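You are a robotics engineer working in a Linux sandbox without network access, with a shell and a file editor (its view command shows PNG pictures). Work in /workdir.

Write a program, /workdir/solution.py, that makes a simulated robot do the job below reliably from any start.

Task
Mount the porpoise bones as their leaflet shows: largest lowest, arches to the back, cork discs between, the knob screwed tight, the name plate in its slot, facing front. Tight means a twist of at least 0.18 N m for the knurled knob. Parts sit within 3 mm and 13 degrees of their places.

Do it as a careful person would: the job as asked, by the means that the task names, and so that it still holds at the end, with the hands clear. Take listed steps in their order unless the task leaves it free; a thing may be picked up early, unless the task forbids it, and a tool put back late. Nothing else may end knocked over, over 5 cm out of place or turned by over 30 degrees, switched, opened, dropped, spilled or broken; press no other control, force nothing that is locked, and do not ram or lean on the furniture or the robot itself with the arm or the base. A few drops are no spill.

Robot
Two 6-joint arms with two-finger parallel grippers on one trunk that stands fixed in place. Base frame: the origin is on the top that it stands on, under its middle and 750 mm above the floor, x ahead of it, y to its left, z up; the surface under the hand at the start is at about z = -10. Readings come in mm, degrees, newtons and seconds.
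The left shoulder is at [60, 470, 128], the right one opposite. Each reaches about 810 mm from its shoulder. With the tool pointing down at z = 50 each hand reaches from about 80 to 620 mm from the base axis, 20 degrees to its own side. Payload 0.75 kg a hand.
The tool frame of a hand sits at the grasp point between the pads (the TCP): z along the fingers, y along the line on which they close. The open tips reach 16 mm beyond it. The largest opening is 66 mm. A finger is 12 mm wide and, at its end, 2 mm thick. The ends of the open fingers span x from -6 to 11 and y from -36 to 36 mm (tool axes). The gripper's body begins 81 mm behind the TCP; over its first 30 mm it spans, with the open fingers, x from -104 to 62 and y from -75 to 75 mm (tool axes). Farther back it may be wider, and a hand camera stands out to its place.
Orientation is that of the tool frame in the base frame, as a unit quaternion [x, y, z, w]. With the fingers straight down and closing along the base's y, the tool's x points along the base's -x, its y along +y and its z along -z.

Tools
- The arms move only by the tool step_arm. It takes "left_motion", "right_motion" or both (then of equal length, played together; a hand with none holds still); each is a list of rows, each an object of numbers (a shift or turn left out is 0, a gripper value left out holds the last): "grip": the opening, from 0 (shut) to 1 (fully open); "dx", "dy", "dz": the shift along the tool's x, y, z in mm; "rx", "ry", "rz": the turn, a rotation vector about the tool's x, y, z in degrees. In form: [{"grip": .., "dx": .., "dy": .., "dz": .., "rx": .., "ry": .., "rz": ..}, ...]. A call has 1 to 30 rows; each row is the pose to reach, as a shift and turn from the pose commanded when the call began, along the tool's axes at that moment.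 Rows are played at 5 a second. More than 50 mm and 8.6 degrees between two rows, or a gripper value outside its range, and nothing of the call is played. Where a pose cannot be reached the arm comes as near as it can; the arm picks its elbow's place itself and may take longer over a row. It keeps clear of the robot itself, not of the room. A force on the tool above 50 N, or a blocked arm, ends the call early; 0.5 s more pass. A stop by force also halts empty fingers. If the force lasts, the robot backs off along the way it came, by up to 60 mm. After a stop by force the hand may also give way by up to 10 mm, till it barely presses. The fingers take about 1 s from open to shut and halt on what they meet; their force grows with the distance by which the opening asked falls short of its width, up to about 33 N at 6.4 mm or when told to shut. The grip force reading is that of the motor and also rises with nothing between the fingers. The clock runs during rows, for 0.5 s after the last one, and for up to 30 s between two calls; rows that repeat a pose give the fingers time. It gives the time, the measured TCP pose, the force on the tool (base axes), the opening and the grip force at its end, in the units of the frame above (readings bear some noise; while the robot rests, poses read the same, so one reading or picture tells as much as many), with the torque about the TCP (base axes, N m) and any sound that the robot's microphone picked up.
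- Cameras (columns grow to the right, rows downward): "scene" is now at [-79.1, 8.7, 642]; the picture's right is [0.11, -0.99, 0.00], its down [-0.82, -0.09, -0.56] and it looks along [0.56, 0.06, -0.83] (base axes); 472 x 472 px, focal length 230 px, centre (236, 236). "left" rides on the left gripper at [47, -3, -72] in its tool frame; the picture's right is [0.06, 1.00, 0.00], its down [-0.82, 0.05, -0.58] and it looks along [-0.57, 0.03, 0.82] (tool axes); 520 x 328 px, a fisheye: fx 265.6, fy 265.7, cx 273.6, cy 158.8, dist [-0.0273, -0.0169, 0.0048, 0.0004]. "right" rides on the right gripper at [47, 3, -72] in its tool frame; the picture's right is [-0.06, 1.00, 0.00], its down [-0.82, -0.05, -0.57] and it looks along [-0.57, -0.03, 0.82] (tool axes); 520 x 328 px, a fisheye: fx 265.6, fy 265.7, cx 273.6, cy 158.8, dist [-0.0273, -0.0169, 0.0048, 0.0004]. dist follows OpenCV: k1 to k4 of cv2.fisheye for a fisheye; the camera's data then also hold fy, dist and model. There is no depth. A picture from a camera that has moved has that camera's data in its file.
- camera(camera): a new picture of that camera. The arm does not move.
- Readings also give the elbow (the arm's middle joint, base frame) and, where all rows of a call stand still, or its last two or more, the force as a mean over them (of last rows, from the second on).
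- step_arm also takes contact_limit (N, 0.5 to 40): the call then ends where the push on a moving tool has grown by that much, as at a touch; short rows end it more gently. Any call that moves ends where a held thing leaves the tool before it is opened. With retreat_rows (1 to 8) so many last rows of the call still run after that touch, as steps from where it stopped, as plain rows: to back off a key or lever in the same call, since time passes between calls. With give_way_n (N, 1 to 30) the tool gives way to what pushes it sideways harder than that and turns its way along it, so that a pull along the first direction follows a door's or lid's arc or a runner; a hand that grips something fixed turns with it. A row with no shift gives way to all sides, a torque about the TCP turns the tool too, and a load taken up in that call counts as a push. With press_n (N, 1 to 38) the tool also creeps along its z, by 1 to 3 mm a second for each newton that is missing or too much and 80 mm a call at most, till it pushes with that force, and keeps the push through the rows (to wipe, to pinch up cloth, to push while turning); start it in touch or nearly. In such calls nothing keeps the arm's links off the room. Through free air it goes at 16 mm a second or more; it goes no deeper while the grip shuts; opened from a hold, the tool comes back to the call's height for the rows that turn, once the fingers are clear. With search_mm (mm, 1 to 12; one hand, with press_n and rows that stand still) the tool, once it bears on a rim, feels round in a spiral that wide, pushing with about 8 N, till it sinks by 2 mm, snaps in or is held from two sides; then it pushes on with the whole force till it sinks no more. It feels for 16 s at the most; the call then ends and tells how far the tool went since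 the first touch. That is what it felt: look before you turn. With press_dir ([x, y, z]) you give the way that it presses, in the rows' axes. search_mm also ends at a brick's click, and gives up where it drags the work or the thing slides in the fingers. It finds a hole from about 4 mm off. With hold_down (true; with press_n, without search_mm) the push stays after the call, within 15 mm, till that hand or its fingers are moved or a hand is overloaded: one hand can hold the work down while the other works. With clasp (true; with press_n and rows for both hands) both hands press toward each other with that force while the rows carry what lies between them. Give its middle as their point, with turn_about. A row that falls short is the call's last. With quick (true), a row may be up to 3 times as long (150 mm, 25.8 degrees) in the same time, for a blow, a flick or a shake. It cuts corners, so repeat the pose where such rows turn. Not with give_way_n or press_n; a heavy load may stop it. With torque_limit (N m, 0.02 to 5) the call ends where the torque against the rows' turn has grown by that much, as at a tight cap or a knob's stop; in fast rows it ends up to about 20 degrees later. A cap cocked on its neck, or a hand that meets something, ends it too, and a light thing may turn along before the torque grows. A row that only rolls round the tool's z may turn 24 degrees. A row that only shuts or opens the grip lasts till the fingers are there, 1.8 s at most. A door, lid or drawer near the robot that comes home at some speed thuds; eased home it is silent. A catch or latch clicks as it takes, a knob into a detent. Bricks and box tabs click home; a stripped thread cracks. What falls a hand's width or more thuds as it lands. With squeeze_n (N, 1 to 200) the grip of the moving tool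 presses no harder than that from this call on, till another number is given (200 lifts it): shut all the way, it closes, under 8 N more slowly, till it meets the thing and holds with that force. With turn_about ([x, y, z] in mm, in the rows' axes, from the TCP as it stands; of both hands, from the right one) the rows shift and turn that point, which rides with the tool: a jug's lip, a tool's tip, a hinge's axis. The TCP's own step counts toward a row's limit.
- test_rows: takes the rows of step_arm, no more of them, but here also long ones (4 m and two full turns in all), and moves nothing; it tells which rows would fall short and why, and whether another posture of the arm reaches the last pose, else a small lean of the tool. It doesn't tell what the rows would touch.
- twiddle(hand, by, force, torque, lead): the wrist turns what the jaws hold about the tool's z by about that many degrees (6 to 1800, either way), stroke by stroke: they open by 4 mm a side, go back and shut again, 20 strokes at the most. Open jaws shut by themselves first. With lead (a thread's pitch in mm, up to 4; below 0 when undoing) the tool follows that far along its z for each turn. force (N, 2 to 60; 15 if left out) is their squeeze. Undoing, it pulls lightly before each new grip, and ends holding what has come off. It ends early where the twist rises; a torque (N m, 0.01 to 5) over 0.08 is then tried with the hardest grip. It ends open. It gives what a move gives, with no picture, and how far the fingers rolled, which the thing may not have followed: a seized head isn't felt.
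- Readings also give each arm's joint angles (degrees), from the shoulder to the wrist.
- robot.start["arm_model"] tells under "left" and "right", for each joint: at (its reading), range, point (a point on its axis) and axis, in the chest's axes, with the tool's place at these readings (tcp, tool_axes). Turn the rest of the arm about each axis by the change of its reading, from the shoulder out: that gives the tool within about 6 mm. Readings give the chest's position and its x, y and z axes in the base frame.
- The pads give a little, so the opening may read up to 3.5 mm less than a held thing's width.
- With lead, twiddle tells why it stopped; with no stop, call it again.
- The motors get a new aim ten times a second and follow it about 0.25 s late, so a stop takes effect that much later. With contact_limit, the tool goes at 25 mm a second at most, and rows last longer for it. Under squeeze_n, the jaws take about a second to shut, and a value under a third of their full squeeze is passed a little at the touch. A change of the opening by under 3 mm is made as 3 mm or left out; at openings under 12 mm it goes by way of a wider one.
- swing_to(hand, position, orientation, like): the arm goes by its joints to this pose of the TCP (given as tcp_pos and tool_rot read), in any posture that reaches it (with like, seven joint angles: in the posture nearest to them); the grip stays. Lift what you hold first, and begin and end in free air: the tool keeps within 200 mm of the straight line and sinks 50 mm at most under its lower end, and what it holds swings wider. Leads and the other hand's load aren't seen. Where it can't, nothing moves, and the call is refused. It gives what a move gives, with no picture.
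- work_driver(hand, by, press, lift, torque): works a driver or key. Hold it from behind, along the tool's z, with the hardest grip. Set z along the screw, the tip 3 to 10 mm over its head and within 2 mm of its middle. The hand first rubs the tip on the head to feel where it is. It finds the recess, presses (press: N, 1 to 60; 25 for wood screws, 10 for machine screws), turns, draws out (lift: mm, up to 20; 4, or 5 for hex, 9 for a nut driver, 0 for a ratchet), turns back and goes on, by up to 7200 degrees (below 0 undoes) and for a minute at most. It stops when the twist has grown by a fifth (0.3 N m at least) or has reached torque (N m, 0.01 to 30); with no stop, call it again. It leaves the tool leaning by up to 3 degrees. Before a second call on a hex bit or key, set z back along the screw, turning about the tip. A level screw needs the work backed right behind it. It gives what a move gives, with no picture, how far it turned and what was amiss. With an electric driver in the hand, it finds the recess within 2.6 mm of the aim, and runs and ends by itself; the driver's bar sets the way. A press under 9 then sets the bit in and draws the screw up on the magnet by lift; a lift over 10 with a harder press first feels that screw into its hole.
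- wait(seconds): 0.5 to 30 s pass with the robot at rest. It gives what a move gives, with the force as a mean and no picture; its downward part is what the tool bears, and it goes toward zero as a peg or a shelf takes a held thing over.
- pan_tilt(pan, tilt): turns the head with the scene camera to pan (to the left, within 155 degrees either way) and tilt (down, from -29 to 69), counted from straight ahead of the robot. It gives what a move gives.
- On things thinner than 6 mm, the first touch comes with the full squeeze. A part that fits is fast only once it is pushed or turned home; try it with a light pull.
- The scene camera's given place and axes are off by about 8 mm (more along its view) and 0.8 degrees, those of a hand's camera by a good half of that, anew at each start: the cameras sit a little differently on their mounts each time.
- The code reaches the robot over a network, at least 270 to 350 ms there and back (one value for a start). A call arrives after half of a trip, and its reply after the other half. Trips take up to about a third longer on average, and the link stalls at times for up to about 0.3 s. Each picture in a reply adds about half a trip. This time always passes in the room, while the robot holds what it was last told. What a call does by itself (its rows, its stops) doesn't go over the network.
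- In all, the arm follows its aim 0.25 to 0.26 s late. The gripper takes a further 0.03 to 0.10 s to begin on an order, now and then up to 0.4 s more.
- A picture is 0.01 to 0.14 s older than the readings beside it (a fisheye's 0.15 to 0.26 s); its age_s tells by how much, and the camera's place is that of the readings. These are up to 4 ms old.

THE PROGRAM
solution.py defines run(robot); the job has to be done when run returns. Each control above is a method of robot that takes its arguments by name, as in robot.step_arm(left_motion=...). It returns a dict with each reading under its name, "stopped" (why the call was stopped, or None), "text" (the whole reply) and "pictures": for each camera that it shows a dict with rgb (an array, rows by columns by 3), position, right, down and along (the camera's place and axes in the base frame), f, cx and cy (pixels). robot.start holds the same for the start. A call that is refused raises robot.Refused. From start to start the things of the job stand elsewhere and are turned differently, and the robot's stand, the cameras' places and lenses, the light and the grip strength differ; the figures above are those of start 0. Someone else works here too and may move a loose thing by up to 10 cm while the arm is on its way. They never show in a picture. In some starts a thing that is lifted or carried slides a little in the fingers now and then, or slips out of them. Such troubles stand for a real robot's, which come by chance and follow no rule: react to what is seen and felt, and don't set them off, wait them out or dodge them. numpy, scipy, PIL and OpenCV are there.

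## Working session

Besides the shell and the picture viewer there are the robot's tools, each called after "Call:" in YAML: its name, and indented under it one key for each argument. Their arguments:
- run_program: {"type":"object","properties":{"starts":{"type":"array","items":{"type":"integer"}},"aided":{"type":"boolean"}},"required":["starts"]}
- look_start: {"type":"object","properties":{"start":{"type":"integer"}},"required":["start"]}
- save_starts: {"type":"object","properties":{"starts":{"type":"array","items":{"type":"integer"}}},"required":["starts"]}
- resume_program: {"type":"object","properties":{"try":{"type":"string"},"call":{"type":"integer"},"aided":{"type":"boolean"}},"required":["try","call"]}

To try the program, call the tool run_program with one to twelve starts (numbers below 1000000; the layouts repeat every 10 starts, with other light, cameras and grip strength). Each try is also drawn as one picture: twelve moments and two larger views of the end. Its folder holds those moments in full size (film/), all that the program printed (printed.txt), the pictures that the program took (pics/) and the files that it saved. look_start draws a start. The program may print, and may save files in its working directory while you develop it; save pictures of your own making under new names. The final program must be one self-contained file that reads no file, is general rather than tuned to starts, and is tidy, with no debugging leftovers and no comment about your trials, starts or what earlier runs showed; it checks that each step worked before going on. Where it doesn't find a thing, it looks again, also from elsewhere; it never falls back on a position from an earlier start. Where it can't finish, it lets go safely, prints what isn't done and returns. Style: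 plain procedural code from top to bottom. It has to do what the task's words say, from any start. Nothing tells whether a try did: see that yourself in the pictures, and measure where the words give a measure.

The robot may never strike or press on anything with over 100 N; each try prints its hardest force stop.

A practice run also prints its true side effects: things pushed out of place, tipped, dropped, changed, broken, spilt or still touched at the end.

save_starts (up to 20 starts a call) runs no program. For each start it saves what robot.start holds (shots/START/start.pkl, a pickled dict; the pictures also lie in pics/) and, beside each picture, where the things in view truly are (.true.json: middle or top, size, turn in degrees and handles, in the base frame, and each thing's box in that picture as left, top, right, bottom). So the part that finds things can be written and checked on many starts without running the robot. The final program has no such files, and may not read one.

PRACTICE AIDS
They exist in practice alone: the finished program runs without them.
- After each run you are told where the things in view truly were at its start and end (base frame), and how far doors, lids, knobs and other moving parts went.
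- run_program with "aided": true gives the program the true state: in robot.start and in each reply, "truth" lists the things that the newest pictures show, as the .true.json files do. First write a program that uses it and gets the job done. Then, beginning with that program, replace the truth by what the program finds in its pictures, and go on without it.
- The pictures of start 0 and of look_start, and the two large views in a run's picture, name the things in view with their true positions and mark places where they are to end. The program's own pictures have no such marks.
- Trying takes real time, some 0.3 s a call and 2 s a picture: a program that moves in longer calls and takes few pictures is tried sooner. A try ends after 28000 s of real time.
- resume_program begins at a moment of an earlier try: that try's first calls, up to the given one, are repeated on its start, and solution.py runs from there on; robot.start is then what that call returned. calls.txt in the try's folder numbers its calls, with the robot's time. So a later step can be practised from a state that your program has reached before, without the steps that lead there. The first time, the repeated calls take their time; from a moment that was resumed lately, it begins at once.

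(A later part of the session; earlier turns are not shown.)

Call:
run_program:
  starts: [30,31,32,33,34,35,36,37,38,39]
  aided: true

```text
start 30: the program ran to its end; ended at 1713 s after 1005 calls; force stops 0; side effects: none; picture: runs/018_start30/film.png
truly, at the start (base frame, mm): largest vertebra middle [414.0, -162.0, 8.0], turned -84.0 degrees; cork disc middle [191.0, 98.0, 7.0], turned -88.0 degrees; second largest vertebra middle [395.0, 231.0, 8.0], turned -94.0 degrees; cork disc middle [193.0, 50.0, 7.0], turned -88.0 degrees; third largest vertebra middle [261.0, 284.0, 7.0], turned -144.0 degrees; cork disc middle [195.0, 2.0, 7.0], turned -88.0 degrees; third smallest vertebra middle [293.0, -224.0, 7.0], turned -123.0 degrees; cork disc middle [197.0, -47.0, 7.0], turned -88.0 degrees; second smallest vertebra middle [302.0, -75.0, 6.0], turned -81.0 degrees; cork disc middle [199.0, -95.0, 7.0], turned -88.0 degrees; smallest vertebra middle [325.0, 137.0, 6.0], turned -93.0 degrees; name plate middle [182.0, 205.0, 9.0], turned -88.0 degrees; knurled knob middle [193.0, -164.0, 6.0], turned -33.0 degrees; bone display stand middle [320.0, 31.0, 95.0], turned -88.0 degrees; tail bone project board middle [407.0, 35.0, -3.0], turned -88.0 degrees; tail bone leaflet middle [557.0, 42.0, 122.0], turned -88.0 degrees
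truly, at the end (base frame, mm): largest vertebra middle [345.0, 19.0, 39.0], turned -118.0 degrees; cork disc middle [324.0, 30.0, 109.0], turned -129.0 degrees; second largest vertebra middle [342.0, 20.0, 67.0], turned -118.0 degrees; cork disc middle [324.0, 29.0, 160.0], turned -147.0 degrees; third largest vertebra middle [339.0, 21.0, 95.0], turned -119.0 degrees; cork disc middle [324.0, 29.0, 135.0], turned -147.0 degrees; third smallest vertebra middle [337.0, 22.0, 122.0], turned -119.0 degrees; cork disc middle [324.0, 29.0, 81.0], turned -86.0 degrees; second smallest vertebra middle [334.0, 23.0, 147.0], turned -119.0 degrees; smallest vertebra middle [332.0, 25.0, 172.0], turned -120.0 degrees; name plate middle [279.0, 53.0, 32.0], turned -117.0 degrees; knurled knob middle [324.0, 29.0, 192.0], turned -148.0 degrees
318 bone 4: the right arm stopped: stopped in row 5 (right hand): the held thing left the tool; the commanded pose is now the measured one
785 name plate: the stand is not where it was
939 name plate: the name plate is not between the fingers as it should be
All parts are mounted.

start 31: the program ran to its end; ended at 1232 s after 679 calls; force stops 0; side effects: none; picture: runs/018_start31/film.png
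truly, at the start (base frame, mm): largest vertebra middle [329.0, -262.0, 14.0], turned -90.0 degrees; cork disc middle [133.0, 27.0, 13.0], turned -94.0 degrees; second largest vertebra middle [354.0, 138.0, 13.0], turned -100.0 degrees; cork disc middle [130.0, -22.0, 13.0], turned -94.0 degrees; third largest vertebra middle [239.0, 195.0, 13.0], turned 125.0 degrees; cork disc middle [126.0, -71.0, 13.0], turned -94.0 degrees; third smallest vertebra middle [105.0, -340.0, 9.0], turned 141.0 degrees; cork disc middle [123.0, -121.0, 13.0], turned -94.0 degrees; second smallest vertebra middle [225.0, -161.0, 12.0], turned -87.0 degrees; cork disc middle [119.0, -170.0, 13.0], turned -94.0 degrees; smallest vertebra middle [178.0, 62.0, 11.0], turned 177.0 degrees; name plate middle [136.0, 135.0, 15.0], turned -94.0 degrees; knurled knob middle [114.0, -249.0, 12.0], turned -94.0 degrees; tail bone leaflet middle [498.0, -73.0, 132.0], turned -94.0 degrees; bone display stand middle [256.0, -56.0, 102.0], turned -94.0 degrees; tail bone project board middle [344.0, -62.0, 3.0], turned -94.0 degrees
truly, at the end (base frame, mm): largest vertebra middle [286.0, -62.0, 45.0], turned -96.0 degrees; cork disc middle [263.0, -59.0, 116.0], turned -130.0 degrees; second largest vertebra middle [283.0, -62.0, 74.0], turned -97.0 degrees; cork disc middle [262.0, -60.0, 168.0], turned -138.0 degrees; third largest vertebra middle [280.0, -61.0, 102.0], turned -96.0 degrees; cork disc middle [262.0, -59.0, 143.0], turned -103.0 degrees; third smallest vertebra middle [277.0, -61.0, 129.0], turned -96.0 degrees; second smallest vertebra middle [274.0, -61.0, 155.0], turned -100.0 degrees; cork disc middle [262.0, -59.0, 89.0], turned -98.0 degrees; smallest vertebra middle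 [271.0, -60.0, 180.0], turned -95.0 degrees; name plate middle [211.0, -53.0, 38.0], turned -97.0 degrees; knurled knob middle [262.0, -59.0, 201.0], turned 113.0 degrees; bone display stand middle [257.0, -59.0, 102.0], turned -96.0 degrees
SEAT? cork disc 3 77.5
469 bone 6: the stand is not where it was
SEAT? bone 6 2.5
All parts are mounted.

start 32: the program ran to its end; ended at 1468 s after 818 calls; force stops 0; side effects: none; picture: runs/018_start32/film.png
truly, at the start (base frame, mm): largest vertebra middle [477.0, -180.0, 14.0], turned -88.0 degrees; cork disc middle [265.0, 34.0, 12.0], turned -89.0 degrees; second largest vertebra middle [435.0, 196.0, 13.0], turned 91.0 degrees; cork disc middle [266.0, -14.0, 12.0], turned -89.0 degrees; third largest vertebra middle [325.0, 194.0, 12.0], turned 97.0 degrees; cork disc middle [267.0, -61.0, 12.0], turned -89.0 degrees; third smallest vertebra middle [328.0, -313.0, 12.0], turned 176.0 degrees; cork disc middle [268.0, -109.0, 12.0], turned -89.0 degrees; second smallest vertebra middle [316.0, -180.0, 12.0], turned -109.0 degrees; cork disc middle [270.0, -157.0, 12.0], turned -89.0 degrees; smallest vertebra middle [397.0, 70.0, 11.0], turned -94.0 degrees; name plate middle [258.0, 139.0, 15.0], turned -89.0 degrees; knurled knob middle [243.0, -224.0, 12.0], turned 24.0 degrees; bone display stand middle [391.0, -34.0, 99.0], turned -89.0 degrees
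truly, at the end (base frame, mm): largest vertebra middle [419.0, -42.0, 44.0], turned -104.0 degrees; cork disc middle [398.0, -37.0, 138.0], turned -144.0 degrees; second largest vertebra middle [416.0, -42.0, 72.0], turned -106.0 degrees; cork disc middle [397.0, -36.0, 163.0], turned -72.0 degrees; third largest vertebra middle [414.0, -41.0, 99.0], turned -106.0 degrees; cork disc middle [398.0, -36.0, 86.0], turned -73.0 degrees; third smallest vertebra middle [411.0, -41.0, 125.0], turned -106.0 degrees; second smallest vertebra middle [408.0, -40.0, 150.0], turned -107.0 degrees; cork disc middle [398.0, -37.0, 112.0], turned -89.0 degrees; smallest vertebra middle [405.0, -39.0, 175.0], turned -107.0 degrees; name plate middle [349.0, -24.0, 37.0], turned -106.0 degrees; knurled knob middle [397.0, -37.0, 194.0], turned 2.0 degrees
184 bone 2: the bone 2 is not where it was
STAND TURNS 0.27
All parts are mounted.

start 33: the program ran to its end; ended at 1468 s after 767 calls; force stops 0; side effects: none; picture: runs/018_start33/film.png
truly, at the start (base frame, mm): largest vertebra middle [363.0, -324.0, 9.0], turned -92.0 degrees; second largest vertebra middle [357.0, 141.0, 11.0], turned -95.0 degrees; cork disc middle [159.0, -29.0, 10.0], turned -89.0 degrees; third largest vertebra middle [243.0, 228.0, 7.0], turned 73.0 degrees; cork disc middle [160.0, -75.0, 10.0], turned -89.0 degrees; third smallest vertebra middle [199.0, -328.0, 6.0], turned -5.0 degrees; cork disc middle [161.0, -122.0, 10.0], turned -89.0 degrees; second smallest vertebra middle [328.0, -204.0, 10.0], turned 99.0 degrees; cork disc middle [162.0, -169.0, 10.0], turned -89.0 degrees; smallest vertebra middle [210.0, 113.0, 9.0], turned -105.0 degrees; name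 plate middle [152.0, 121.0, 13.0], turned -89.0 degrees; knurled knob middle [155.0, -260.0, 10.0], turned -76.0 degrees
truly, at the end (base frame, mm): largest vertebra middle [313.0, -71.0, 41.0], turned -114.0 degrees; cork disc middle [292.0, -61.0, 133.0], turned -91.0 degrees; second largest vertebra middle [310.0, -70.0, 69.0], turned -116.0 degrees; cork disc middle [292.0, -61.0, 158.0], turned -95.0 degrees; third largest vertebra middle [308.0, -69.0, 95.0], turned -116.0 degrees; third smallest vertebra middle [305.0, -67.0, 121.0], turned -116.0 degrees; second smallest vertebra middle [303.0, -66.0, 146.0], turned -114.0 degrees; smallest vertebra middle [300.0, -65.0, 169.0], turned -117.0 degrees; name plate middle [336.0, -259.0, 13.0], turned -91.0 degrees; knurled knob middle [293.0, -62.0, 188.0], turned -107.0 degrees; bone display stand middle [288.0, -59.0, 95.0], turned -116.0 degrees
374 bone 5: the right hand cannot reach its place
636 name plate: the stand is not where it was
763 name plate: no hand can bring the name plate to its place
Not done: name plate

start 34: the program ran to its end; ended at 1370 s after 693 calls; force stops 0; side effects: none; picture: runs/018_start34/film.png
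truly, at the start (base frame, mm): largest vertebra middle [462.0, -371.0, 15.0], turned -162.0 degrees; cork disc middle [224.0, 25.0, 14.0], turned -94.0 degrees; second largest vertebra middle [454.0, 142.0, 15.0], turned -100.0 degrees; cork disc middle [220.0, -26.0, 14.0], turned -94.0 degrees; third largest vertebra middle [323.0, 154.0, 14.0], turned -89.0 degrees; cork disc middle [217.0, -77.0, 14.0], turned -94.0 degrees; third smallest vertebra middle [308.0, -343.0, 14.0], turned 92.0 degrees; cork disc middle [213.0, -128.0, 14.0], turned -94.0 degrees; second smallest vertebra middle [405.0, -228.0, 13.0], turned 58.0 degrees; cork disc middle [210.0, -179.0, 14.0], turned -94.0 degrees; smallest vertebra middle [308.0, 56.0, 13.0], turned -100.0 degrees; name plate middle [226.0, 138.0, 17.0], turned -94.0 degrees; knurled knob middle [212.0, -232.0, 13.0], turned 15.0 degrees; bone display stand middle [352.0, -60.0, 108.0], turned -94.0 degrees
truly, at the end (base frame, mm): largest vertebra middle [381.0, -80.0, 48.0], turned -115.0 degrees; cork disc middle [358.0, -69.0, 150.0], turned -157.0 degrees; second largest vertebra middle [379.0, -78.0, 78.0], turned -114.0 degrees; cork disc middle [359.0, -70.0, 176.0], turned -69.0 degrees; third largest vertebra middle [375.0, -77.0, 108.0], turned -115.0 degrees; cork disc middle [359.0, -69.0, 122.0], turned -88.0 degrees; third smallest vertebra middle [373.0, -76.0, 136.0], turned -116.0 degrees; cork disc middle [359.0, -69.0, 93.0], turned -100.0 degrees; second smallest vertebra middle [370.0, -75.0, 163.0], turned -117.0 degrees; cork disc middle [359.0, -70.0, 63.0], turned -87.0 degrees; smallest vertebra middle [367.0, -74.0, 189.0], turned -118.0 degrees; name plate middle [311.0, -46.0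, 40.0], turned -116.0 degrees; knurled knob middle [359.0, -69.0, 210.0], turned 14.0 degrees
SEAT? bone 5 2.7
SEAT? bone 6 3.6
STAND TURNS 0.19
All parts are mounted.

start 35: the program ran to its end; ended at 1362 s after 699 calls; force stops 0; side effects: none; picture: runs/018_start35/film.png
truly, at the start (base frame, mm): largest vertebra middle [371.0, -222.0, 10.0], turned -79.0 degrees; cork disc middle [119.0, 29.0, 9.0], turned -83.0 degrees; second largest vertebra middle [300.0, 135.0, 10.0], turned -94.0 degrees; cork disc middle [125.0, -21.0, 9.0], turned -83.0 degrees; third largest vertebra middle [272.0, 271.0, 5.0], turned -62.0 degrees; cork disc middle [131.0, -71.0, 9.0], turned -83.0 degrees; third smallest vertebra middle [249.0, -280.0, 9.0], turned 126.0 degrees; cork disc middle [137.0, -121.0, 9.0], turned -83.0 degrees; second smallest vertebra middle [248.0, -141.0, 8.0], turned -76.0 degrees; cork disc middle [143.0, -171.0, 9.0], turned -83.0 degrees; smallest vertebra middle [364.0, -56.0, 8.0], turned -170.0 degrees; name plate middle [101.0, 138.0, 11.0], turned -83.0 degrees; knurled knob middle [153.0, -250.0, 8.0], turned -83.0 degrees
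truly, at the end (base frame, mm): largest vertebra middle [294.0, -44.0, 42.0], turned -92.0 degrees; cork disc middle [270.0, -43.0, 167.0], turned -136.0 degrees; second largest vertebra middle [291.0, -44.0, 72.0], turned -92.0 degrees; cork disc middle [270.0, -43.0, 141.0], turned -115.0 degrees; third largest vertebra middle [288.0, -45.0, 100.0], turned -94.0 degrees; cork disc middle [270.0, -43.0, 114.0], turned -139.0 degrees; third smallest vertebra middle [285.0, -44.0, 128.0], turned -95.0 degrees; cork disc middle [269.0, -43.0, 86.0], turned -101.0 degrees; second smallest vertebra middle [281.0, -44.0, 154.0], turned -95.0 degrees; smallest vertebra middle [279.0, -44.0, 180.0], turned -96.0 degrees; name plate middle [218.0, -40.0, 35.0], turned -94.0 degrees; knurled knob middle [270.0, -43.0, 200.0], turned 70.0 degrees; bone display stand middle [265.0, -43.0, 101.0], turned -94.0 degrees
378 bone 5: the bone 5 is not where it was
STAND TURNS 0.17
All parts are mounted.

start 36: the program ran to its end; ended at 1180 s after 615 calls; force stops 0; side effects: none; picture: runs/018_start36/film.png
truly, at the start (base frame, mm): largest vertebra middle [403.0, -311.0, 12.0], turned -88.0 degrees; cork disc middle [183.0, -13.0, 11.0], turned -92.0 degrees; second largest vertebra middle [434.0, 168.0, 12.0], turned 1.0 degrees; cork disc middle [181.0, -65.0, 11.0], turned -92.0 degrees; third largest vertebra middle [296.0, 192.0, 11.0], turned -83.0 degrees; cork disc middle [180.0, -118.0, 11.0], turned -92.0 degrees; third smallest vertebra middle [275.0, -354.0, 11.0], turned 24.0 degrees; cork disc middle [178.0, -170.0, 11.0], turned -92.0 degrees; second smallest vertebra middle [289.0, -209.0, 10.0], turned -85.0 degrees;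 cork disc middle [177.0, -223.0, 11.0], turned -92.0 degrees; smallest vertebra middle [177.0, 184.0, 9.0], turned 32.0 degrees; name plate middle [181.0, 103.0, 14.0], turned -92.0 degrees; knurled knob middle [171.0, -279.0, 10.0], turned 165.0 degrees; bone display stand middle [317.0, -95.0, 107.0], turned -92.0 degrees; tail bone project board middle [411.0, -98.0, 1.0], turned -92.0 degrees; tail bone leaflet middle [569.0, -99.0, 122.0], turned -93.0 degrees
truly, at the end (base frame, mm): largest vertebra middle [349.0, -104.0, 46.0], turned -101.0 degrees; cork disc middle [324.0, -99.0, 121.0], turned -142.0 degrees; second largest vertebra middle [346.0, -104.0, 77.0], turned -102.0 degrees; cork disc middle [325.0, -100.0, 149.0], turned -136.0 degrees; third largest vertebra middle [344.0, -102.0, 106.0], turned -100.0 degrees; cork disc middle [326.0, -100.0, 177.0], turned -96.0 degrees; third smallest vertebra middle [340.0, -103.0, 135.0], turned -103.0 degrees; cork disc middle [325.0, -99.0, 92.0], turned -76.0 degrees; second smallest vertebra middle [337.0, -101.0, 163.0], turned -101.0 degrees; cork disc middle [324.0, -99.0, 61.0], turned -65.0 degrees; smallest vertebra middle [334.0, -101.0, 190.0], turned -100.0 degrees; name plate middle [271.0, -89.0, 38.0], turned -101.0 degrees; knurled knob middle [325.0, -99.0, 211.0], turned 68.0 degrees; bone display stand middle [320.0, -98.0, 107.0], turned -101.0 degrees
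SEAT? cork disc 5 2.6
STAND TURNS 0.18
All parts are mounted.

start 37: the program ran to its end; ended at 1619 s after 891 calls; force stops 0; side effects: none; picture: runs/018_start37/film.png
truly, at the start (base frame, mm): largest vertebra middle [346.0, -219.0, 17.0], turned -87.0 degrees; cork disc middle [143.0, 47.0, 15.0], turned -91.0 degrees; second largest vertebra middle [349.0, 165.0, 16.0], turned -97.0 degrees; cork disc middle [142.0, 0.0, 15.0], turned -91.0 degrees; third largest vertebra middle [123.0, 263.0, 12.0], turned 1.0 degrees; cork disc middle [141.0, -47.0, 16.0], turned -91.0 degrees; third smallest vertebra middle [208.0, -287.0, 15.0], turned -128.0 degrees; cork disc middle [141.0, -95.0, 16.0], turned -91.0 degrees; second smallest vertebra middle [241.0, -128.0, 15.0], turned -84.0 degrees; cork disc middle [140.0, -142.0, 16.0], turned -91.0 degrees; smallest vertebra middle [216.0, 109.0, 14.0], turned 19.0 degrees; name plate middle [140.0, 152.0, 18.0], turned -91.0 degrees; knurled knob middle [120.0, -211.0, 15.0], turned -56.0 degrees
truly, at the end (base frame, mm): largest vertebra middle [294.0, -48.0, 47.0], turned -112.0 degrees; second largest vertebra middle [292.0, -47.0, 75.0], turned -112.0 degrees; third largest vertebra middle [289.0, -45.0, 102.0], turned -111.0 degrees; third smallest vertebra middle [286.0, -44.0, 128.0], turned -111.0 degrees; second smallest vertebra middle [284.0, -44.0, 153.0], turned -113.0 degrees; smallest vertebra middle [281.0, -42.0, 177.0], turned -113.0 degrees; name plate middle [157.0, 151.0, 11.0], turned -91.0 degrees; knurled knob middle [273.0, -39.0, 196.0], turned -168.0 degrees
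SEAT? bone 6 3.1
606 knob: the knob is not on the rod
STAND TURNS 0.18
670 name plate: the left arm stopped: stopped in row 8 (left hand): the held thing left the tool; the commanded pose is now the measured one
699 name plate: the name plate is not where it was
887 name plate: the name plate was not found
Not done: name plate

start 38: the program ran to its end; ended at 1330 s after 697 calls; force stops 0; side effects: none; picture: runs/018_start38/film.png
truly, at the start (base frame, mm): largest vertebra middle [417.0, -325.0, 15.0], turned -90.0 degrees; cork disc middle [205.0, -9.0, 14.0], turned -94.0 degrees; second largest vertebra middle [447.0, 111.0, 15.0], turned -100.0 degrees; cork disc middle [201.0, -63.0, 14.0], turned -94.0 degrees; third largest vertebra middle [329.0, 126.0, 14.0], turned -171.0 degrees; cork disc middle [197.0, -116.0, 14.0], turned -94.0 degrees; third smallest vertebra middle [284.0, -379.0, 14.0], turned -107.0 degrees; cork disc middle [193.0, -170.0, 14.0], turned -94.0 degrees; second smallest vertebra middle [305.0, -214.0, 13.0], turned -87.0 degrees; cork disc middle [189.0, -223.0, 14.0], turned -94.0 degrees; smallest vertebra middle [357.0, 17.0, 13.0], turned -99.0 degrees; name plate middle [209.0, 109.0, 17.0], turned -94.0 degrees; knurled knob middle [183.0, -288.0, 13.0], turned 40.0 degrees; bone display stand middle [338.0, -100.0, 112.0], turned -94.0 degrees; tail bone project board middle [435.0, -107.0, 4.0], turned -94.0 degrees
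truly, at the end (base frame, mm): largest vertebra middle [371.0, -107.0, 50.0], turned -96.0 degrees; cork disc middle [345.0, -105.0, 184.0], turned -118.0 degrees; second largest vertebra middle [368.0, -107.0, 82.0], turned -97.0 degrees; cork disc middle [346.0, -104.0, 97.0], turned -153.0 degrees; third largest vertebra middle [365.0, -106.0, 112.0], turned -96.0 degrees; cork disc middle [346.0, -105.0, 156.0], turned -135.0 degrees; third smallest vertebra middle [362.0, -106.0, 142.0], turned -96.0 degrees; cork disc middle [346.0, -105.0, 127.0], turned -135.0 degrees; second smallest vertebra middle [358.0, -106.0, 170.0], turned -97.0 degrees; cork disc middle [345.0, -105.0, 66.0], turned -78.0 degrees; smallest vertebra middle [355.0, -106.0, 197.0], turned -96.0 degrees; name plate middle [290.0, -99.0, 42.0], turned -97.0 degrees; knurled knob middle [345.0, -104.0, 219.0], turned -9.0 degrees; bone display stand middle [340.0, -104.0, 112.0], turned -96.0 degrees
SEAT? bone 6 2.7
All parts are mounted.

start 39: the program ran to its end; ended at 1281 s after 709 calls; force stops 0; side effects: none; picture: runs/018_start39/film.png
truly, at the start (base frame, mm): largest vertebra middle [455.0, -243.0, 10.0], turned -79.0 degrees; cork disc middle [189.0, 26.0, 9.0], turned -83.0 degrees; second largest vertebra middle [403.0, 188.0, 10.0], turned -89.0 degrees; cork disc middle [195.0, -27.0, 9.0], turned -83.0 degrees; third largest vertebra middle [267.0, 176.0, 9.0], turned -78.0 degrees; cork disc middle [201.0, -80.0, 9.0], turned -83.0 degrees; third smallest vertebra middle [344.0, -263.0, 8.0], turned 22.0 degrees; cork disc middle [207.0, -133.0, 9.0], turned -83.0 degrees; second smallest vertebra middle [325.0, -156.0, 8.0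], turned -76.0 degrees; cork disc middle [213.0, -186.0, 9.0], turned -83.0 degrees; smallest vertebra middle [333.0, 79.0, 7.0], turned -88.0 degrees; name plate middle [171.0, 142.0, 12.0], turned -83.0 degrees; knurled knob middle [223.0, -271.0, 8.0], turned -83.0 degrees
truly, at the end (base frame, mm): largest vertebra middle [367.0, -35.0, 44.0], turned -84.0 degrees; cork disc middle [342.0, -38.0, 150.0], turned -134.0 degrees; second largest vertebra middle [365.0, -35.0, 76.0], turned -83.0 degrees; cork disc middle [343.0, -38.0, 178.0], turned -37.0 degrees; third largest vertebra middle [362.0, -36.0, 106.0], turned -84.0 degrees; cork disc middle [342.0, -38.0, 121.0], turned -72.0 degrees; third smallest vertebra middle [358.0, -36.0, 135.0], turned -84.0 degrees; cork disc middle [342.0, -38.0, 91.0], turned -71.0 degrees; second smallest vertebra middle [355.0, -37.0, 164.0], turned -85.0 degrees; smallest vertebra middle [352.0, -37.0, 191.0], turned -84.0 degrees; name plate middle [287.0, -43.0, 36.0], turned -84.0 degrees; knurled knob middle [342.0, -38.0, 213.0], turned 97.0 degrees
SEAT? bone 5 2.8
422 cork disc 5: the left arm stopped: stopped in row 8 (left hand): the held thing left the tool; the commanded pose is now the measured one
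532 knob: the right arm stopped: stopped in row 6 (right hand): the held thing left the tool; the commanded pose is now the measured one
STAND TURNS 0.21
All parts are mounted.
```

```bash
cd /workdir; du -sh runs/018_start30 runs; df -h /workdir | tail -1; for s in 30 31 32 38; do echo == $s; grep -E "stroke|tight|stop |started" runs/018_start$s/log.txt | cut -c1-170 | tail -32 | awk 'NR<4 || NR>13'; done
```

```text
96M	runs/018_start30
1.3G	runs
/dev/vda        252G  2.9G   79G   4% /
== 30
[679]  tight -16 [0.1 0.1 0.4 0.  0.  0.5] 0.18 knob(327,30,181 y-61 t0) stand(322,30,-4 y-89 t0)
[681]  tight -19 [ 0.2  0.1  0.4 -0.1 -0.1  0.3] 0.20 knob(327,30,181 y-64 t0) stand(322,30,-4 y-89 t0)
[689] stop left stopped in row 11 (left hand): the torque grew by the amount asked; the commanded pose is now the measured one [-0.01, 0.07, -0.18] [-0.5, 2.2, -0.2]
[715]  tight -10 [ 0.1 -0.1 -0.3  0.  -0.   0.3] 0.08 knob(327,31,182 y-100 t0) stand(322,31,-4 y-99 t0)
[717]  tight -13 [-1.5 -0.8 -0.7  0.2  0.1  0.4] 0.19 knob(325,30,181 y-103 t0) stand(320,30,-4 y-100 t0)
[719]  tight -16 [-1.4 -0.4 -0.7  0.1  0.3  0.4] 0.25 knob(325,30,181 y-106 t0) stand(320,31,-4 y-101 t0)
[721]  tight -19 [-1.2 -0.2 -0.7  0.1  0.2  0.3] 0.23 knob(325,30,181 y-109 t0) stand(320,31,-4 y-101 t0)
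[731] stop left stopped in row 3 (left hand): the torque grew by the amount asked; the commanded pose is now the measured one [-0.05, -0.07, -0.05] [-0.7, 0.9, -1.7]
[732]  stroke [  1.2   0.3  -2.3  -0.5   0.  168.4] 0.05 knob(325,30,181 y-109 t0) stand(320,31,-4 y-101 t0)
[740]  tight 17 [-0.3  0.8 -0.6  0.1  0.4  0.2] 0.13 knob(326,31,181 y-112 t0) stand(321,32,-4 y-104 t0)
[742]  tight 14 [ 1.1  1.5 -0.8  0.   0.3  0.5] 0.24 knob(327,31,181 y-115 t0) stand(322,32,-4 y-105 t0)
[744]  tight 11 [ 1.4  1.4 -0.6  0.1  0.2  0.6] 0.31 knob(327,31,181 y-118 t0) stand(322,32,-4 y-106 t0)
[746]  tight 8 [ 1.5  1.4 -0.7  0.1  0.1  0.6] 0.25 knob(327,31,181 y-121 t0) stand(323,32,-4 y-106 t0)
[748]  tight 5 [-0.2  0.6 -0.9  0.1  0.3  0.2] 0.24 knob(325,30,181 y-124 t0) stand(321,32,-4 y-108 t0)
[750]  tight 2 [-0.1  0.7 -0.9  0.   0.2  0.6] 0.23 knob(325,30,181 y-127 t0) stand(321,32,-4 y-109 t0)
[752]  tight -1 [-0.3  0.9 -1.   0.2  0.3  0.5] 0.26 knob(325,30,181 y-130 t0) stand(320,32,-4 y-109 t0)
[754]  tight -4 [ 0.7  1.2 -1.   0.2  0.2  0.3] 0.15 knob(326,31,181 y-133 t0) stand(322,32,-4 y-111 t0)
[756]  tight -7 [ 1.2  1.  -1.   0.2  0.3  0.3] 0.29 knob(326,31,181 y-136 t0) stand(322,32,-4 y-112 t0)
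[758]  tight -10 [-1.3 -0.3 -0.6  0.2  0.3  0.1] 0.11 knob(324,29,181 y-139 t0) stand(320,31,-4 y-115 t0)
[760]  tight -13 [-1.1 -0.  -0.8  0.1  0.2  0.4] 0.29 knob(324,29,181 y-142 t0) stand(320,31,-4 y-117 t0)
[762]  tight -16 [-0.9 -0.  -0.8  0.2  0.2  0.5] 0.28 knob(324,29,181 y-145 t0) stand(320,32,-4 y-117 t0)
[764]  tight -19 [-0.7  0.4 -0.9  0.3  0.2  0.6] 0.34 knob(324,30,181 y-148 t0) stand(320,32,-4 y-117 t0)
== 31
[549] started -8.34 [ 0.5 -1.1 -0.1 -0.2 -0.1  0.1]
[555]  stroke [ 0.2  0.2 -0.1  0.2 -0.2  0.1] 0.03 knob(262,-57,194 y1 t0) stand(257,-57,1 y-95 t0)
[561]  stroke [ 0.9 -0.2 -0.4  0.3 -0.2  0.1] 0.01 knob(262,-57,194 y-169 t0) stand(257,-57,1 y-95 t0)
[628]  tight 17 [ 0.4  0.9 -2.5 -0.2  0.   0.6] 0.27 knob(262,-59,190 y125 t0) stand(257,-58,1 y-96 t0)
[630]  tight 14 [ 0.5  0.9 -2.5 -0.3  0.   0.7] 0.27 knob(262,-59,190 y122 t0) stand(258,-59,1 y-96 t0)
[632]  tight 11 [ 0.7  0.6 -2.8 -0.3 -0.   0.6] 0.32 knob(262,-59,190 y119 t0) stand(258,-59,1 y-96 t0)
[634]  tight 8 [ 0.8  0.5 -2.8 -0.2 -0.1  0.9] 0.32 knob(262,-59,190 y117 t0) stand(258,-59,1 y-96 t0)
[636]  tight 5 [ 0.8  0.5 -2.8 -0.2 -0.   0.9] 0.35 knob(262,-59,190 y114 t0) stand(258,-59,1 y-96 t0)
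== 32
[589] started -7.49 [ 1.3 -0.4 -0.6 -0.  -0.3  0.2]
[601]  stroke [-0.3  0.6 -3.8 -0.5  0.3 -0.1] 0.06 knob(396,-35,188 y-175 t0) stand(391,-35,1 y-89 t0)
[609]  stroke [-1.1  1.  -5.6 -0.5  0.4 -0. ] 0.08 knob(396,-35,188 y56 t0) stand(391,-35,1 y-89 t0)
[718]  stroke [-0.8  1.4 -3.9 -0.2 -0.   0. ] 0.06 knob(398,-37,185 y66 t0) stand(394,-37,1 y-94 t0)
[727]  stroke [-1.4  1.7  2.2  0.4 -0.4  0.4] 0.07 knob(398,-37,185 y-59 t0) stand(394,-37,1 y-94 t0)
[733]  stroke [ 0.7 -0.9 -4.2 -0.4  0.5  0.1] 0.09 knob(400,-39,185 y171 t0) stand(395,-39,1 y-96 t0)
[739]  stroke [-2.9  2.4 -1.2 -0.2  0.2  0.4] 0.15 knob(399,-38,184 y41 t0) stand(394,-37,1 y-98 t0)
[747] stop right stopped in row 4 (right hand): the torque grew by the amount asked; the commanded pose is now the measured one [0.04, -0.14, -0.13] [-1.4, -1.3, 0.3]
[748]  stroke [ -1.7   1.1  -0.   -0.2  -0.2 119.2] 0.03 knob(398,-38,184 y31 t0) stand(393,-37,1 y-98 t0)
[757]  tight 17 [-0.  -0.3  0.7 -0.3  0.1  0.3] 0.15 knob(397,-37,184 y28 t0) stand(393,-36,1 y-98 t0)
[759]  tight 14 [-0.3 -0.4  0.7 -0.2 -0.1  0.6] 0.14 knob(397,-37,184 y25 t0) stand(393,-36,1 y-99 t0)
[761]  tight 11 [-0.6 -0.2  0.7 -0.3 -0.1  0.5] 0.17 knob(397,-37,184 y22 t0) stand(392,-36,1 y-100 t0)
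[763]  tight 8 [-0.9 -0.3  0.8 -0.2 -0.2  0.8] 0.17 knob(397,-37,184 y19 t0) stand(392,-36,1 y-100 t0)
[765]  tight 5 [-1.3 -0.2  0.8 -0.2 -0.1  0.9] 0.14 knob(396,-37,184 y17 t0) stand(392,-36,1 y-101 t0)
[767]  tight 2 [-1.  -0.1  0.8 -0.2 -0.2  1.2] 0.14 knob(397,-37,184 y14 t0) stand(392,-36,1 y-102 t0)
[769]  tight -1 [-1.  -0.2  0.8 -0.2 -0.2  0.6] 0.18 knob(397,-37,184 y10 t0) stand(392,-36,1 y-103 t0)
[771]  tight -4 [-1.4  0.   0.8 -0.3 -0.   1. ] 0.26 knob(397,-37,184 y7 t0) stand(392,-36,1 y-103 t0)
[773]  tight -7 [-2.1  1.   0.6 -0.2 -0.1  0.8] 0.21 knob(396,-36,184 y4 t0) stand(392,-35,1 y-104 t0)
[775]  tight -10 [-1.1  2.1  0.8 -0.  -0.3  1.2] 0.27 knob(397,-35,184 y2 t0) stand(393,-34,1 y-106 t0)
== 38
[518] started -8.91 [ 0.4 -1.3 -0.1 -0.1  0.2  0.2]
[524]  stroke [ 0.2  0.2 -0.  -0.1 -0.1  0.5] 0.06 knob(344,-100,214 y146 t0) stand(339,-100,2 y-94 t0)
[530]  stroke [-0.3  0.5 -0.1  0.3 -0.1  0.4] 0.07 knob(344,-100,213 y-21 t0) stand(339,-100,2 y-95 t0)
[603]  stroke [-1.9  2.2 -0.2  0.3  0.   0.6] 0.02 knob(345,-103,209 y-85 t0) stand(340,-102,2 y-96 t0)
[610]  stroke [-2.6  2.9  0.6  0.5 -0.3  0.8] 0.05 knob(345,-102,208 y105 t0) stand(340,-102,2 y-96 t0)
[615] stop right stopped in row 15 (right hand): the torque grew by the amount asked; the commanded pose is now the measured one [0.0, 0.03, -0.14] [0.4, -1.0, 1.8]
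[616]  stroke [-3.4  3.7 -0.2  0.2  0.3 80.8] 0.01 knob(345,-102,208 y16 t0) stand(340,-102,2 y-96 t0)
[624]  tight 17 [ 0.6  0.6 -0.3  0.2 -0.1  0.5] 0.16 knob(345,-102,208 y13 t0) stand(340,-102,2 y-96 t0)
[626]  tight 14 [ 0.6  0.6 -0.2  0.2 -0.1  0.4] 0.17 knob(345,-102,208 y10 t0) stand(340,-102,2 y-96 t0)
[628]  tight 11 [ 0.6  0.8 -0.1  0.1 -0.1  0.6] 0.24 knob(345,-102,208 y8 t0) stand(340,-102,2 y-96 t0)
[630]  tight 8 [ 0.7  0.4 -0.2  0.2 -0.3  0.4] 0.26 knob(345,-103,208 y4 t0) stand(340,-102,2 y-96 t0)
[632]  tight 5 [ 0.8  0.4 -0.1  0.  -0.1  0.5] 0.24 knob(345,-103,208 y2 t0) stand(340,-102,2 y-96 t0)
[634]  tight 2 [ 0.5  0.3 -0.2  0.  -0.1  0.6] 0.28 knob(345,-103,208 y-1 t0) stand(340,-102,2 y-96 t0)
[636]  tight -1 [ 0.4 -0.2 -0.3  0.1 -0.1  0.4] 0.25 knob(345,-103,208 y-3 t0) stand(340,-102,2 y-97 t0)
[638]  tight -4 [ 0.6 -0.  -0.3 -0.1 -0.1  0.5] 0.23 knob(346,-103,208 y-3 t0) stand(340,-103,2 y-97 t0)
[640]  tight -7 [ 0.3 -0.2 -0.3  0.1 -0.1  0.4] 0.21 knob(345,-103,208 y-3 t0) stand(340,-103,2 y-97 t0)
[642]  tight -10 [ 0.3 -0.1 -0.3 -0.3  0.1  0.5] 0.31 knob(346,-103,208 y-5 t0) stand(340,-103,2 y-97 t0)
[644]  tight -13 [ 0.2 -0.1 -0.3  0.  -0.1  0.7] 0.31 knob(346,-103,208 y-7 t0) stand(340,-103,2 y-97 t0)
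[646]  tight -16 [ 0.2  0.1 -0.2 -0.   0.1  0.8] 0.34 knob(346,-103,208 y-9 t0) stand(340,-103,2 y-97 t0)
```

View /workdir/runs/018_start38/film.png

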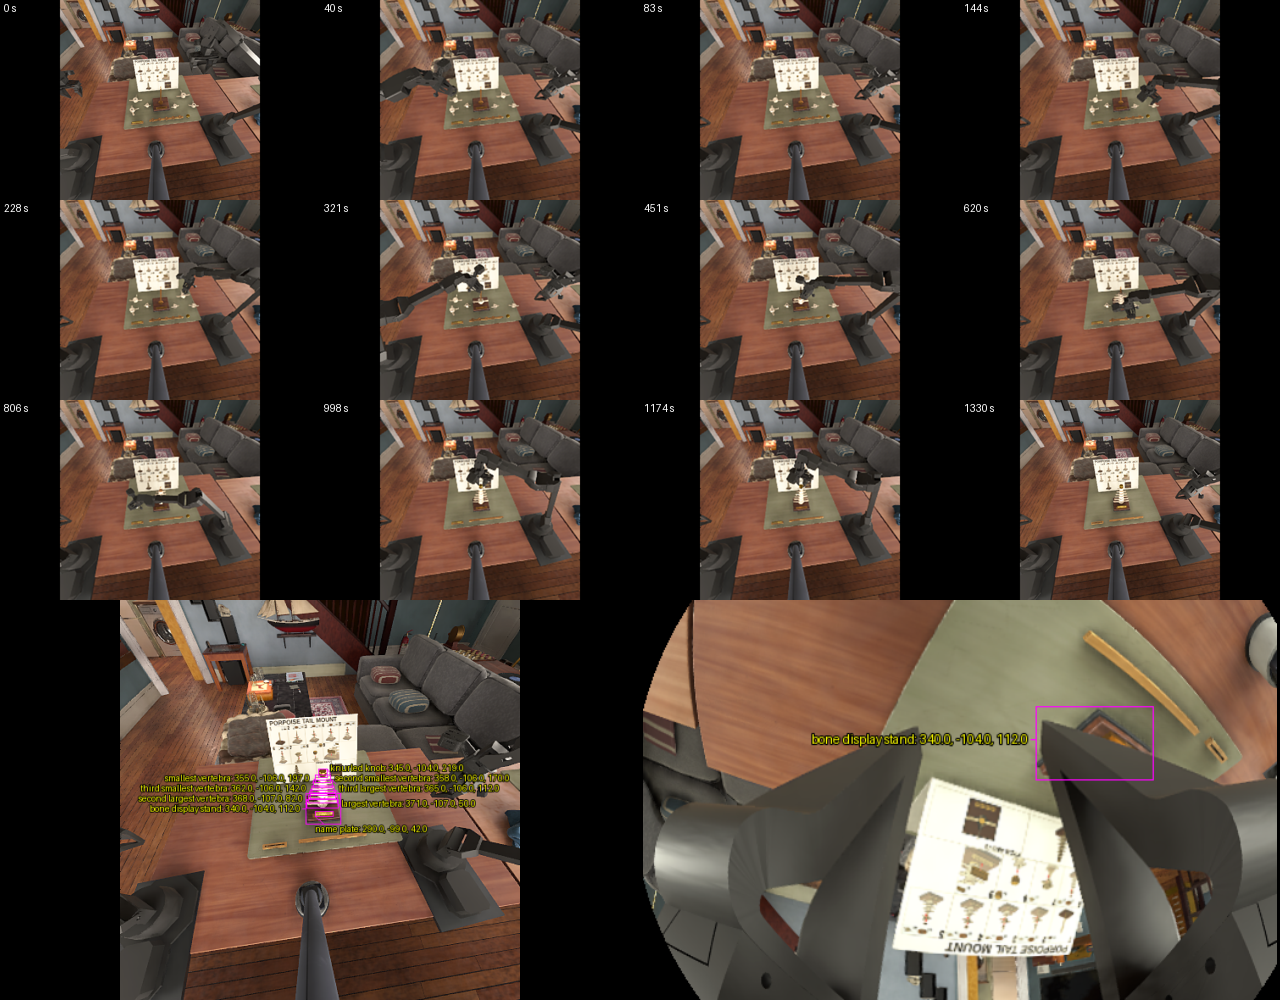

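```bash
cd /workdir && for s in 30 31 32 33 35 37 39; do echo == $s; grep -n -B3 -A5 "TROUBLE" runs/018_start$s/log.txt | grep -v checkpoint | cut -c1-135; done
```

```text
== 30
152-[314] held bone 4 [ 0.4  1.  -0.1  0.1 -0.2  0.2] 0.95 0.92
153-[316] held bone 4 [ 0.   0.  -0.1 -0.  -0.   0. ] 0.93 0.95
154-[317] stop right stopped in row 5 (right hand): the held thing left the tool; the commanded pose is now the measured one [0.02, -0.
155:[318] TROUBLE the right arm stopped: stopped in row 5 (right hand): the held thing left the tool; the commanded pose is now the mea
157-[325] stand [ 0.1  0.  -0.  -0.   0.  -0.1] 0.77
158-[339] find bone 4 0.93 [ 284.7 -210.4   16.9] -27.65 1.11
160-[339] plan bone 4 1.41 right [0]
--
420-[781] held name plate [ 0.2  0.4  1.1 -0.1 -0.1  0.2] 0.25 0.65
421-[785] held name plate [-0.3  0.3  0.4 -0.1 -0.3  0.2] 0.76 0.91
422-[785] stand [-0.6 -0.5  0.   0.  -0.   0.5] 0.14
423:[785] TROUBLE the stand is not where it was
425-[798] stand [ 0.4 -0.6 -0.  -0.   0.  -3.8] 0.11
426-[881] find stand [321.5  31.7  18. ] 1.00 0.73
427-[899] study stand [ 0.  -0.1 -0.1  0.1  0.   0.1] 0.71
428-[914] find name plate 0.91 [218.1 215.   22.2] -0.34 0.00
--
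442-[937]   corner [-0.5  0.6 -9.8] plate(279,52,18 y-116 t5) stand(320,32,-4 y-117 t0)
443-[938]   corner [-0.4 -0.9 -6.9] plate(279,52,18 y-116 t2) stand(320,32,-4 y-117 t0)
444-[939] held name plate [ 0.  0.  0.  0. -0.  0.] 0.24 0.15
445:[939] TROUBLE the name plate is not between the fingers as it should be
447-[950] stand [ 0.1  0.3  0.  -0.   0.  -0.1] 0.66
448-[964] find name plate 0.93 [365.9 239.3  21.9] -25.41 0.00
450-[964] plan name plate 2.89 left []
== 31
248-[469] held bone 6 [-0.1 -0.1 -0.3  0.1 -0.1 -0.1] 0.78 0.78
249-[469] stand [0. 0. 0. 0. 0. 0.] 0.00
250-[469] stand [0. 0. 0. 0. 0. 0.] 0.00
251:[469] TROUBLE the stand is not where it was
253-[484] stand [ 0.2 -0.5  0.   0.  -0.  -0. ] 0.68
254-[498] find bone 6 0.95 [ 250.6 -265.7   23.7] -1.69 1.43
256-[498] plan bone 6 1.47 right [0]
== 32
62-[179] plan bone 2 inf None [0]
63-[179] take bone 2 left -225.00 0.00
64-[184] measure bone 2 2 [-0.1  0.3  0.4 -0.1  0.2 -0.1] 0.50
65:[184] TROUBLE the bone 2 is not where it was
67-[191] stand [-0.2 -0.2 -0.   0.  -0.  -0.1] 0.79
68-[205] find bone 2 0.93 [424.7 151.6  23.2] -179.43 0.36
70-[205] plan bone 2 inf None [0]
== 33
185-[367] plan bone 5 2.90 right [0]
186-[367] take bone 5 right 45.00 22.00
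187-[373] measure bone 5 2 [ 1.2 -1.   1.4 -0.5 -1.5 -0.1] 0.90
188:[374] TROUBLE the right hand cannot reach its place
190-[382] stand [-0.8  0.5  0.   0.  -0.   0.3] 0.73
191-[396] find bone 5 0.95 [ 340.1 -206.2   15.8] -171.14 0.83
193-[396] plan bone 5 3.03 right [0]
--
340-[632] held name plate [-0.4  0.6  1.1  0.  -0.   0.4] 0.40 0.78
341-[636] held name plate [-0.2  0.  -0.1 -0.   0.1  0. ] 0.72 0.76
342-[636] stand [-1.2 -0.   0.  -0.   0.  -0.7] 0.11
343:[636] TROUBLE the stand is not where it was
345-[647] stand [ 0.4 -2.  -0.  -0.   0.  -5.6] 0.14
346-[731] find stand [295.5 -64.1  18.3] 0.97 0.68
347-[749] study stand [-0.2 -0.   0.2  0.   0.1 -0. ] 0.62
348-[763] find name plate 0.92 [ 337.  -262.6   21.4] -1.10 0.00
350-[763] plan name plate inf left []
351:[763] TROUBLE no hand can bring the name plate to its place
== 35
185-[372] plan bone 5 0.97 left [0]
186-[372] take bone 5 left -45.00 30.00
187-[378] measure bone 5 2 [-0.1 -0.1 -0.1  0.3 -0.8  0.2] 0.00
188:[378] TROUBLE the bone 5 is not where it was
190-[387] stand [ 0.1  0.5 -0.   0.  -0.  -0. ] 0.76
191-[401] find bone 5 0.94 [ 180.8 -163.1   19.2] 9.51 1.21
193-[401] plan bone 5 1.02 left [0]
== 37
306-[603]  stroke [ 9.2 -6.7  0.9 -0.5 -0.5 -0.8] 0.08 knob(273,-35,187 y-147 t1) stand(268,-35,4 y-106 t1)
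307-[606] measure knob 1 [-0.9 -0.7  0.5  0.   0.   0. ] 0.21
308-[606] measure knob 1 [ 0.6 -2.7  3.1  0.   0.   0. ] 0.27
309:[606] TROUBLE the knob is not on the rod
311-[613] stand [  1.9 -12.2   0.   -0.   -0.  -13.5] 0.68
312-[616] stand [ 0.7 -0.6 -0.   0.   0.   0. ] 0.60
313-[616] seat [-0.  -0.1  2.3  0.   0.   0. ] 0.72
--
348-[665] measure name plate 1 [-0.   0.1 -0.   0.   0.   0. ] 0.94
349-[667] before closing [ 0.1  0.5  0.5 -0.2 -0.4 -0.2]
350-[669] stop left stopped in row 8 (left hand): the held thing left the tool; the commanded pose is now the measured one [-0.02, -0.0
351:[670] TROUBLE the left arm stopped: stopped in row 8 (left hand): the held thing left the tool; the commanded pose is now the measu
353-[677] stand [-0.4 -1.1  0.   0.   0.   0.4] 0.58
354-[691] find name plate 0.61 [145.5 152.3  29.8] -0.29 0.00
356-[691] plan name plate 8.55 left []
--
358-[696] measure name plate 2 [-3.6 -0.6  2.4  0.   0.   0.4] 0.61
359-[699] measure name plate 3 [-0.5  0.1  0.6  0.   0.  -0.3] 0.59
360-[699] measure name plate 1 [-0.4 -0.1  0.1  0.   0.   0. ] 0.50
361:[699] TROUBLE the name plate is not where it was
363-[706] stand [ 0.   0.2 -0.   0.   0.   0.1] 0.60
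364-[720] find name plate 0.55
365-[803] find name plate 0.55
366-[887] find name plate 0.55
367:[887] TROUBLE the name plate was not found
== 39
216-[418] before closing [-0.1 -0.6 -0.6  0.  -0.1 -0.1]
217-[420] held cork disc 5 [ 1.9  0.4  0.9 -0.1 -0.2  0.1] 0.87 0.87
218-[421] stop left stopped in row 8 (left hand): the held thing left the tool; the commanded pose is now the measured one [-0.02, 0.02
219:[422] TROUBLE the left arm stopped: stopped in row 8 (left hand): the held thing left the tool; the commanded pose is now the measu
221-[430] stand [ 0.3  0.2  0.  -0.  -0.   0.2] 0.70
222-[444] find cork disc 5 0.83 [195.5 -27.5  13.1] 0.00 0.00
224-[444] plan cork disc 5 0.89 left [-337.2612397794016]
--
266-[528] held knob [-1.4  0.5 -1.  -0.1 -0.3  0. ] 1.00 1.00
267-[530] held knob [-0.  -0.1 -0.1  0.  -0.  -0. ] 1.00 1.00
268-[531] stop right stopped in row 6 (right hand): the held thing left the tool; the commanded pose is now the measured one [-0.06, 0.
269:[532] TROUBLE the right arm stopped: stopped in row 6 (right hand): the held thing left the tool; the commanded pose is now the mea
271-[539] stand [-0.1  0.7 -0.   0.   0.  -0.1] 0.72
272-[553] find knob 0.95 [ 230.1 -258.8   18.5] 0.00 0.00
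274-[553] plan knob 1.06 right [10, 90]
```

```bash
cd /workdir && cat dev/t14.py dev/show.py; for s in 30 31 32 33 34 35 36 37 38 39; do echo -n "$s: "; grep -E "\] seat" runs/018_start$s/log.txt | sed 's/\[ */[/g' | awk '{printf "%s/%s ", $5, $NF}'; echo " stalls $(grep -c stalled runs/018_start$s/log.txt)"; done
```

```text
import pickle,sys
L=pickle.load(open('runs/%s/log.pkl'%sys.argv[1],'rb'))
a,b,k=map(int,sys.argv[2:5])
for n,name,r in L['replies']:
    if a<=n<=b and 't' in r and n%k==0:
        T={t['name']:t for t in r.get('truth',[])}
        print(n,name[:4],round(r['t']),r['left_wrist_force'],r['left_tcp_pos'],[(q[:9],T[q]['centre'],T[q]['yaw'],T[q]['tilt']) for q in T if any(w in q for w in('leaflet','board','stand','third largest'))])
from lib import *
import argparse
a=argparse.ArgumentParser(); a.add_argument('d'); a.add_argument('lines'); a.add_argument('--all',action='store_true'); a.add_argument('--stand',action='store_true'); a.add_argument('--scale',type=float,default=1.7); a.add_argument('--cols',type=int,default=4); a.add_argument('--size',default='390x300'); a=a.parse_args()
lines=[]
for w in a.lines.split(','):
    p=[int(x) for x in w.split('-')]; lines+=range(p[0],p[-1]+1)
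show(load3(glob.glob('runs/'+a.d+'*')[0]),lines,last=not a.all,stand=a.stand,scale=a.scale,cols=a.cols,size=tuple(int(x) for x in a.size.split('x')))
30: 0.1/0.77 -0.4/0.88 0.3/0.78 0.8/0.85 1./0.76 0.1/0.64 1.8/0.75 0.4/0.65 2./0.70 1.4/0.79 1.8/0.71  stalls 0
31: 0.9/0.76 0.5/0.87 1.2/0.76 1./0.83 1.4/0.75 -0.5/0.35 77.3/0.47 77.5/0.48 1.9/0.74 0.6/0.76 2.2/0.75 -2./0.57 2.5/0.79  stalls 4
32: 0.2/0.79 -0.1/0.85 0.7/0.77 0.4/0.81 1.1/0.78 0.5/0.84 1.8/0.75 1./0.63 2./0.75 1.3/0.79 2.5/0.82  stalls 0
33: 0.3/0.81 -1.3/0.83 0.9/0.77 -0.5/0.88 0./0.78 -0.2/0.78 1.1/0.74 -0.8/0.84 1.4/0.64 -0.3/0.77 1.9/0.78  stalls 0
34: 1./0.79 -0./0.87 0.1/0.77 0.2/0.83 1.7/0.73 0.1/0.68 2.3/0.75 1.9/0.70 2.7/0.68 0.3/0.79 3.6/0.80  stalls 0
35: 0.4/0.74 0.5/0.91 0.9/0.75 0.1/0.83 1.3/0.72 0.6/0.72 1.6/0.76 0.9/0.67 1.7/0.74 1.2/0.69 2.4/0.77  stalls 0
36: -0.4/0.81 0.8/0.85 1.1/0.83 1.4/0.87 0.4/0.68 -0.9/0.75 0.5/0.68 -0.8/0.73 1./0.65 2.6/0.78 1.2/0.86  stalls 0
37: 0./0.73 0.2/0.88 0.8/0.79 1./0.85 1.4/0.77 0.8/0.84 1.1/0.74 0.3/0.76 1.4/0.70 0.9/0.80 3.1/0.70 2.3/0.72  stalls 0
38: 0./0.75 1.4/0.87 0.4/0.73 0.7/0.82 1.4/0.74 0.2/0.75 1.5/0.67 0.4/0.62 1.9/0.71 1.3/0.81 2.7/0.88  stalls 0
39: 0.7/0.76 -0.4/0.88 0.2/0.77 -0.1/0.88 1.6/0.69 0.8/0.83 2.1/0.70 1./0.52 1.4/0.59 2.8/0.62 1.2/0.70 2.2/0.87  stalls 0
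```

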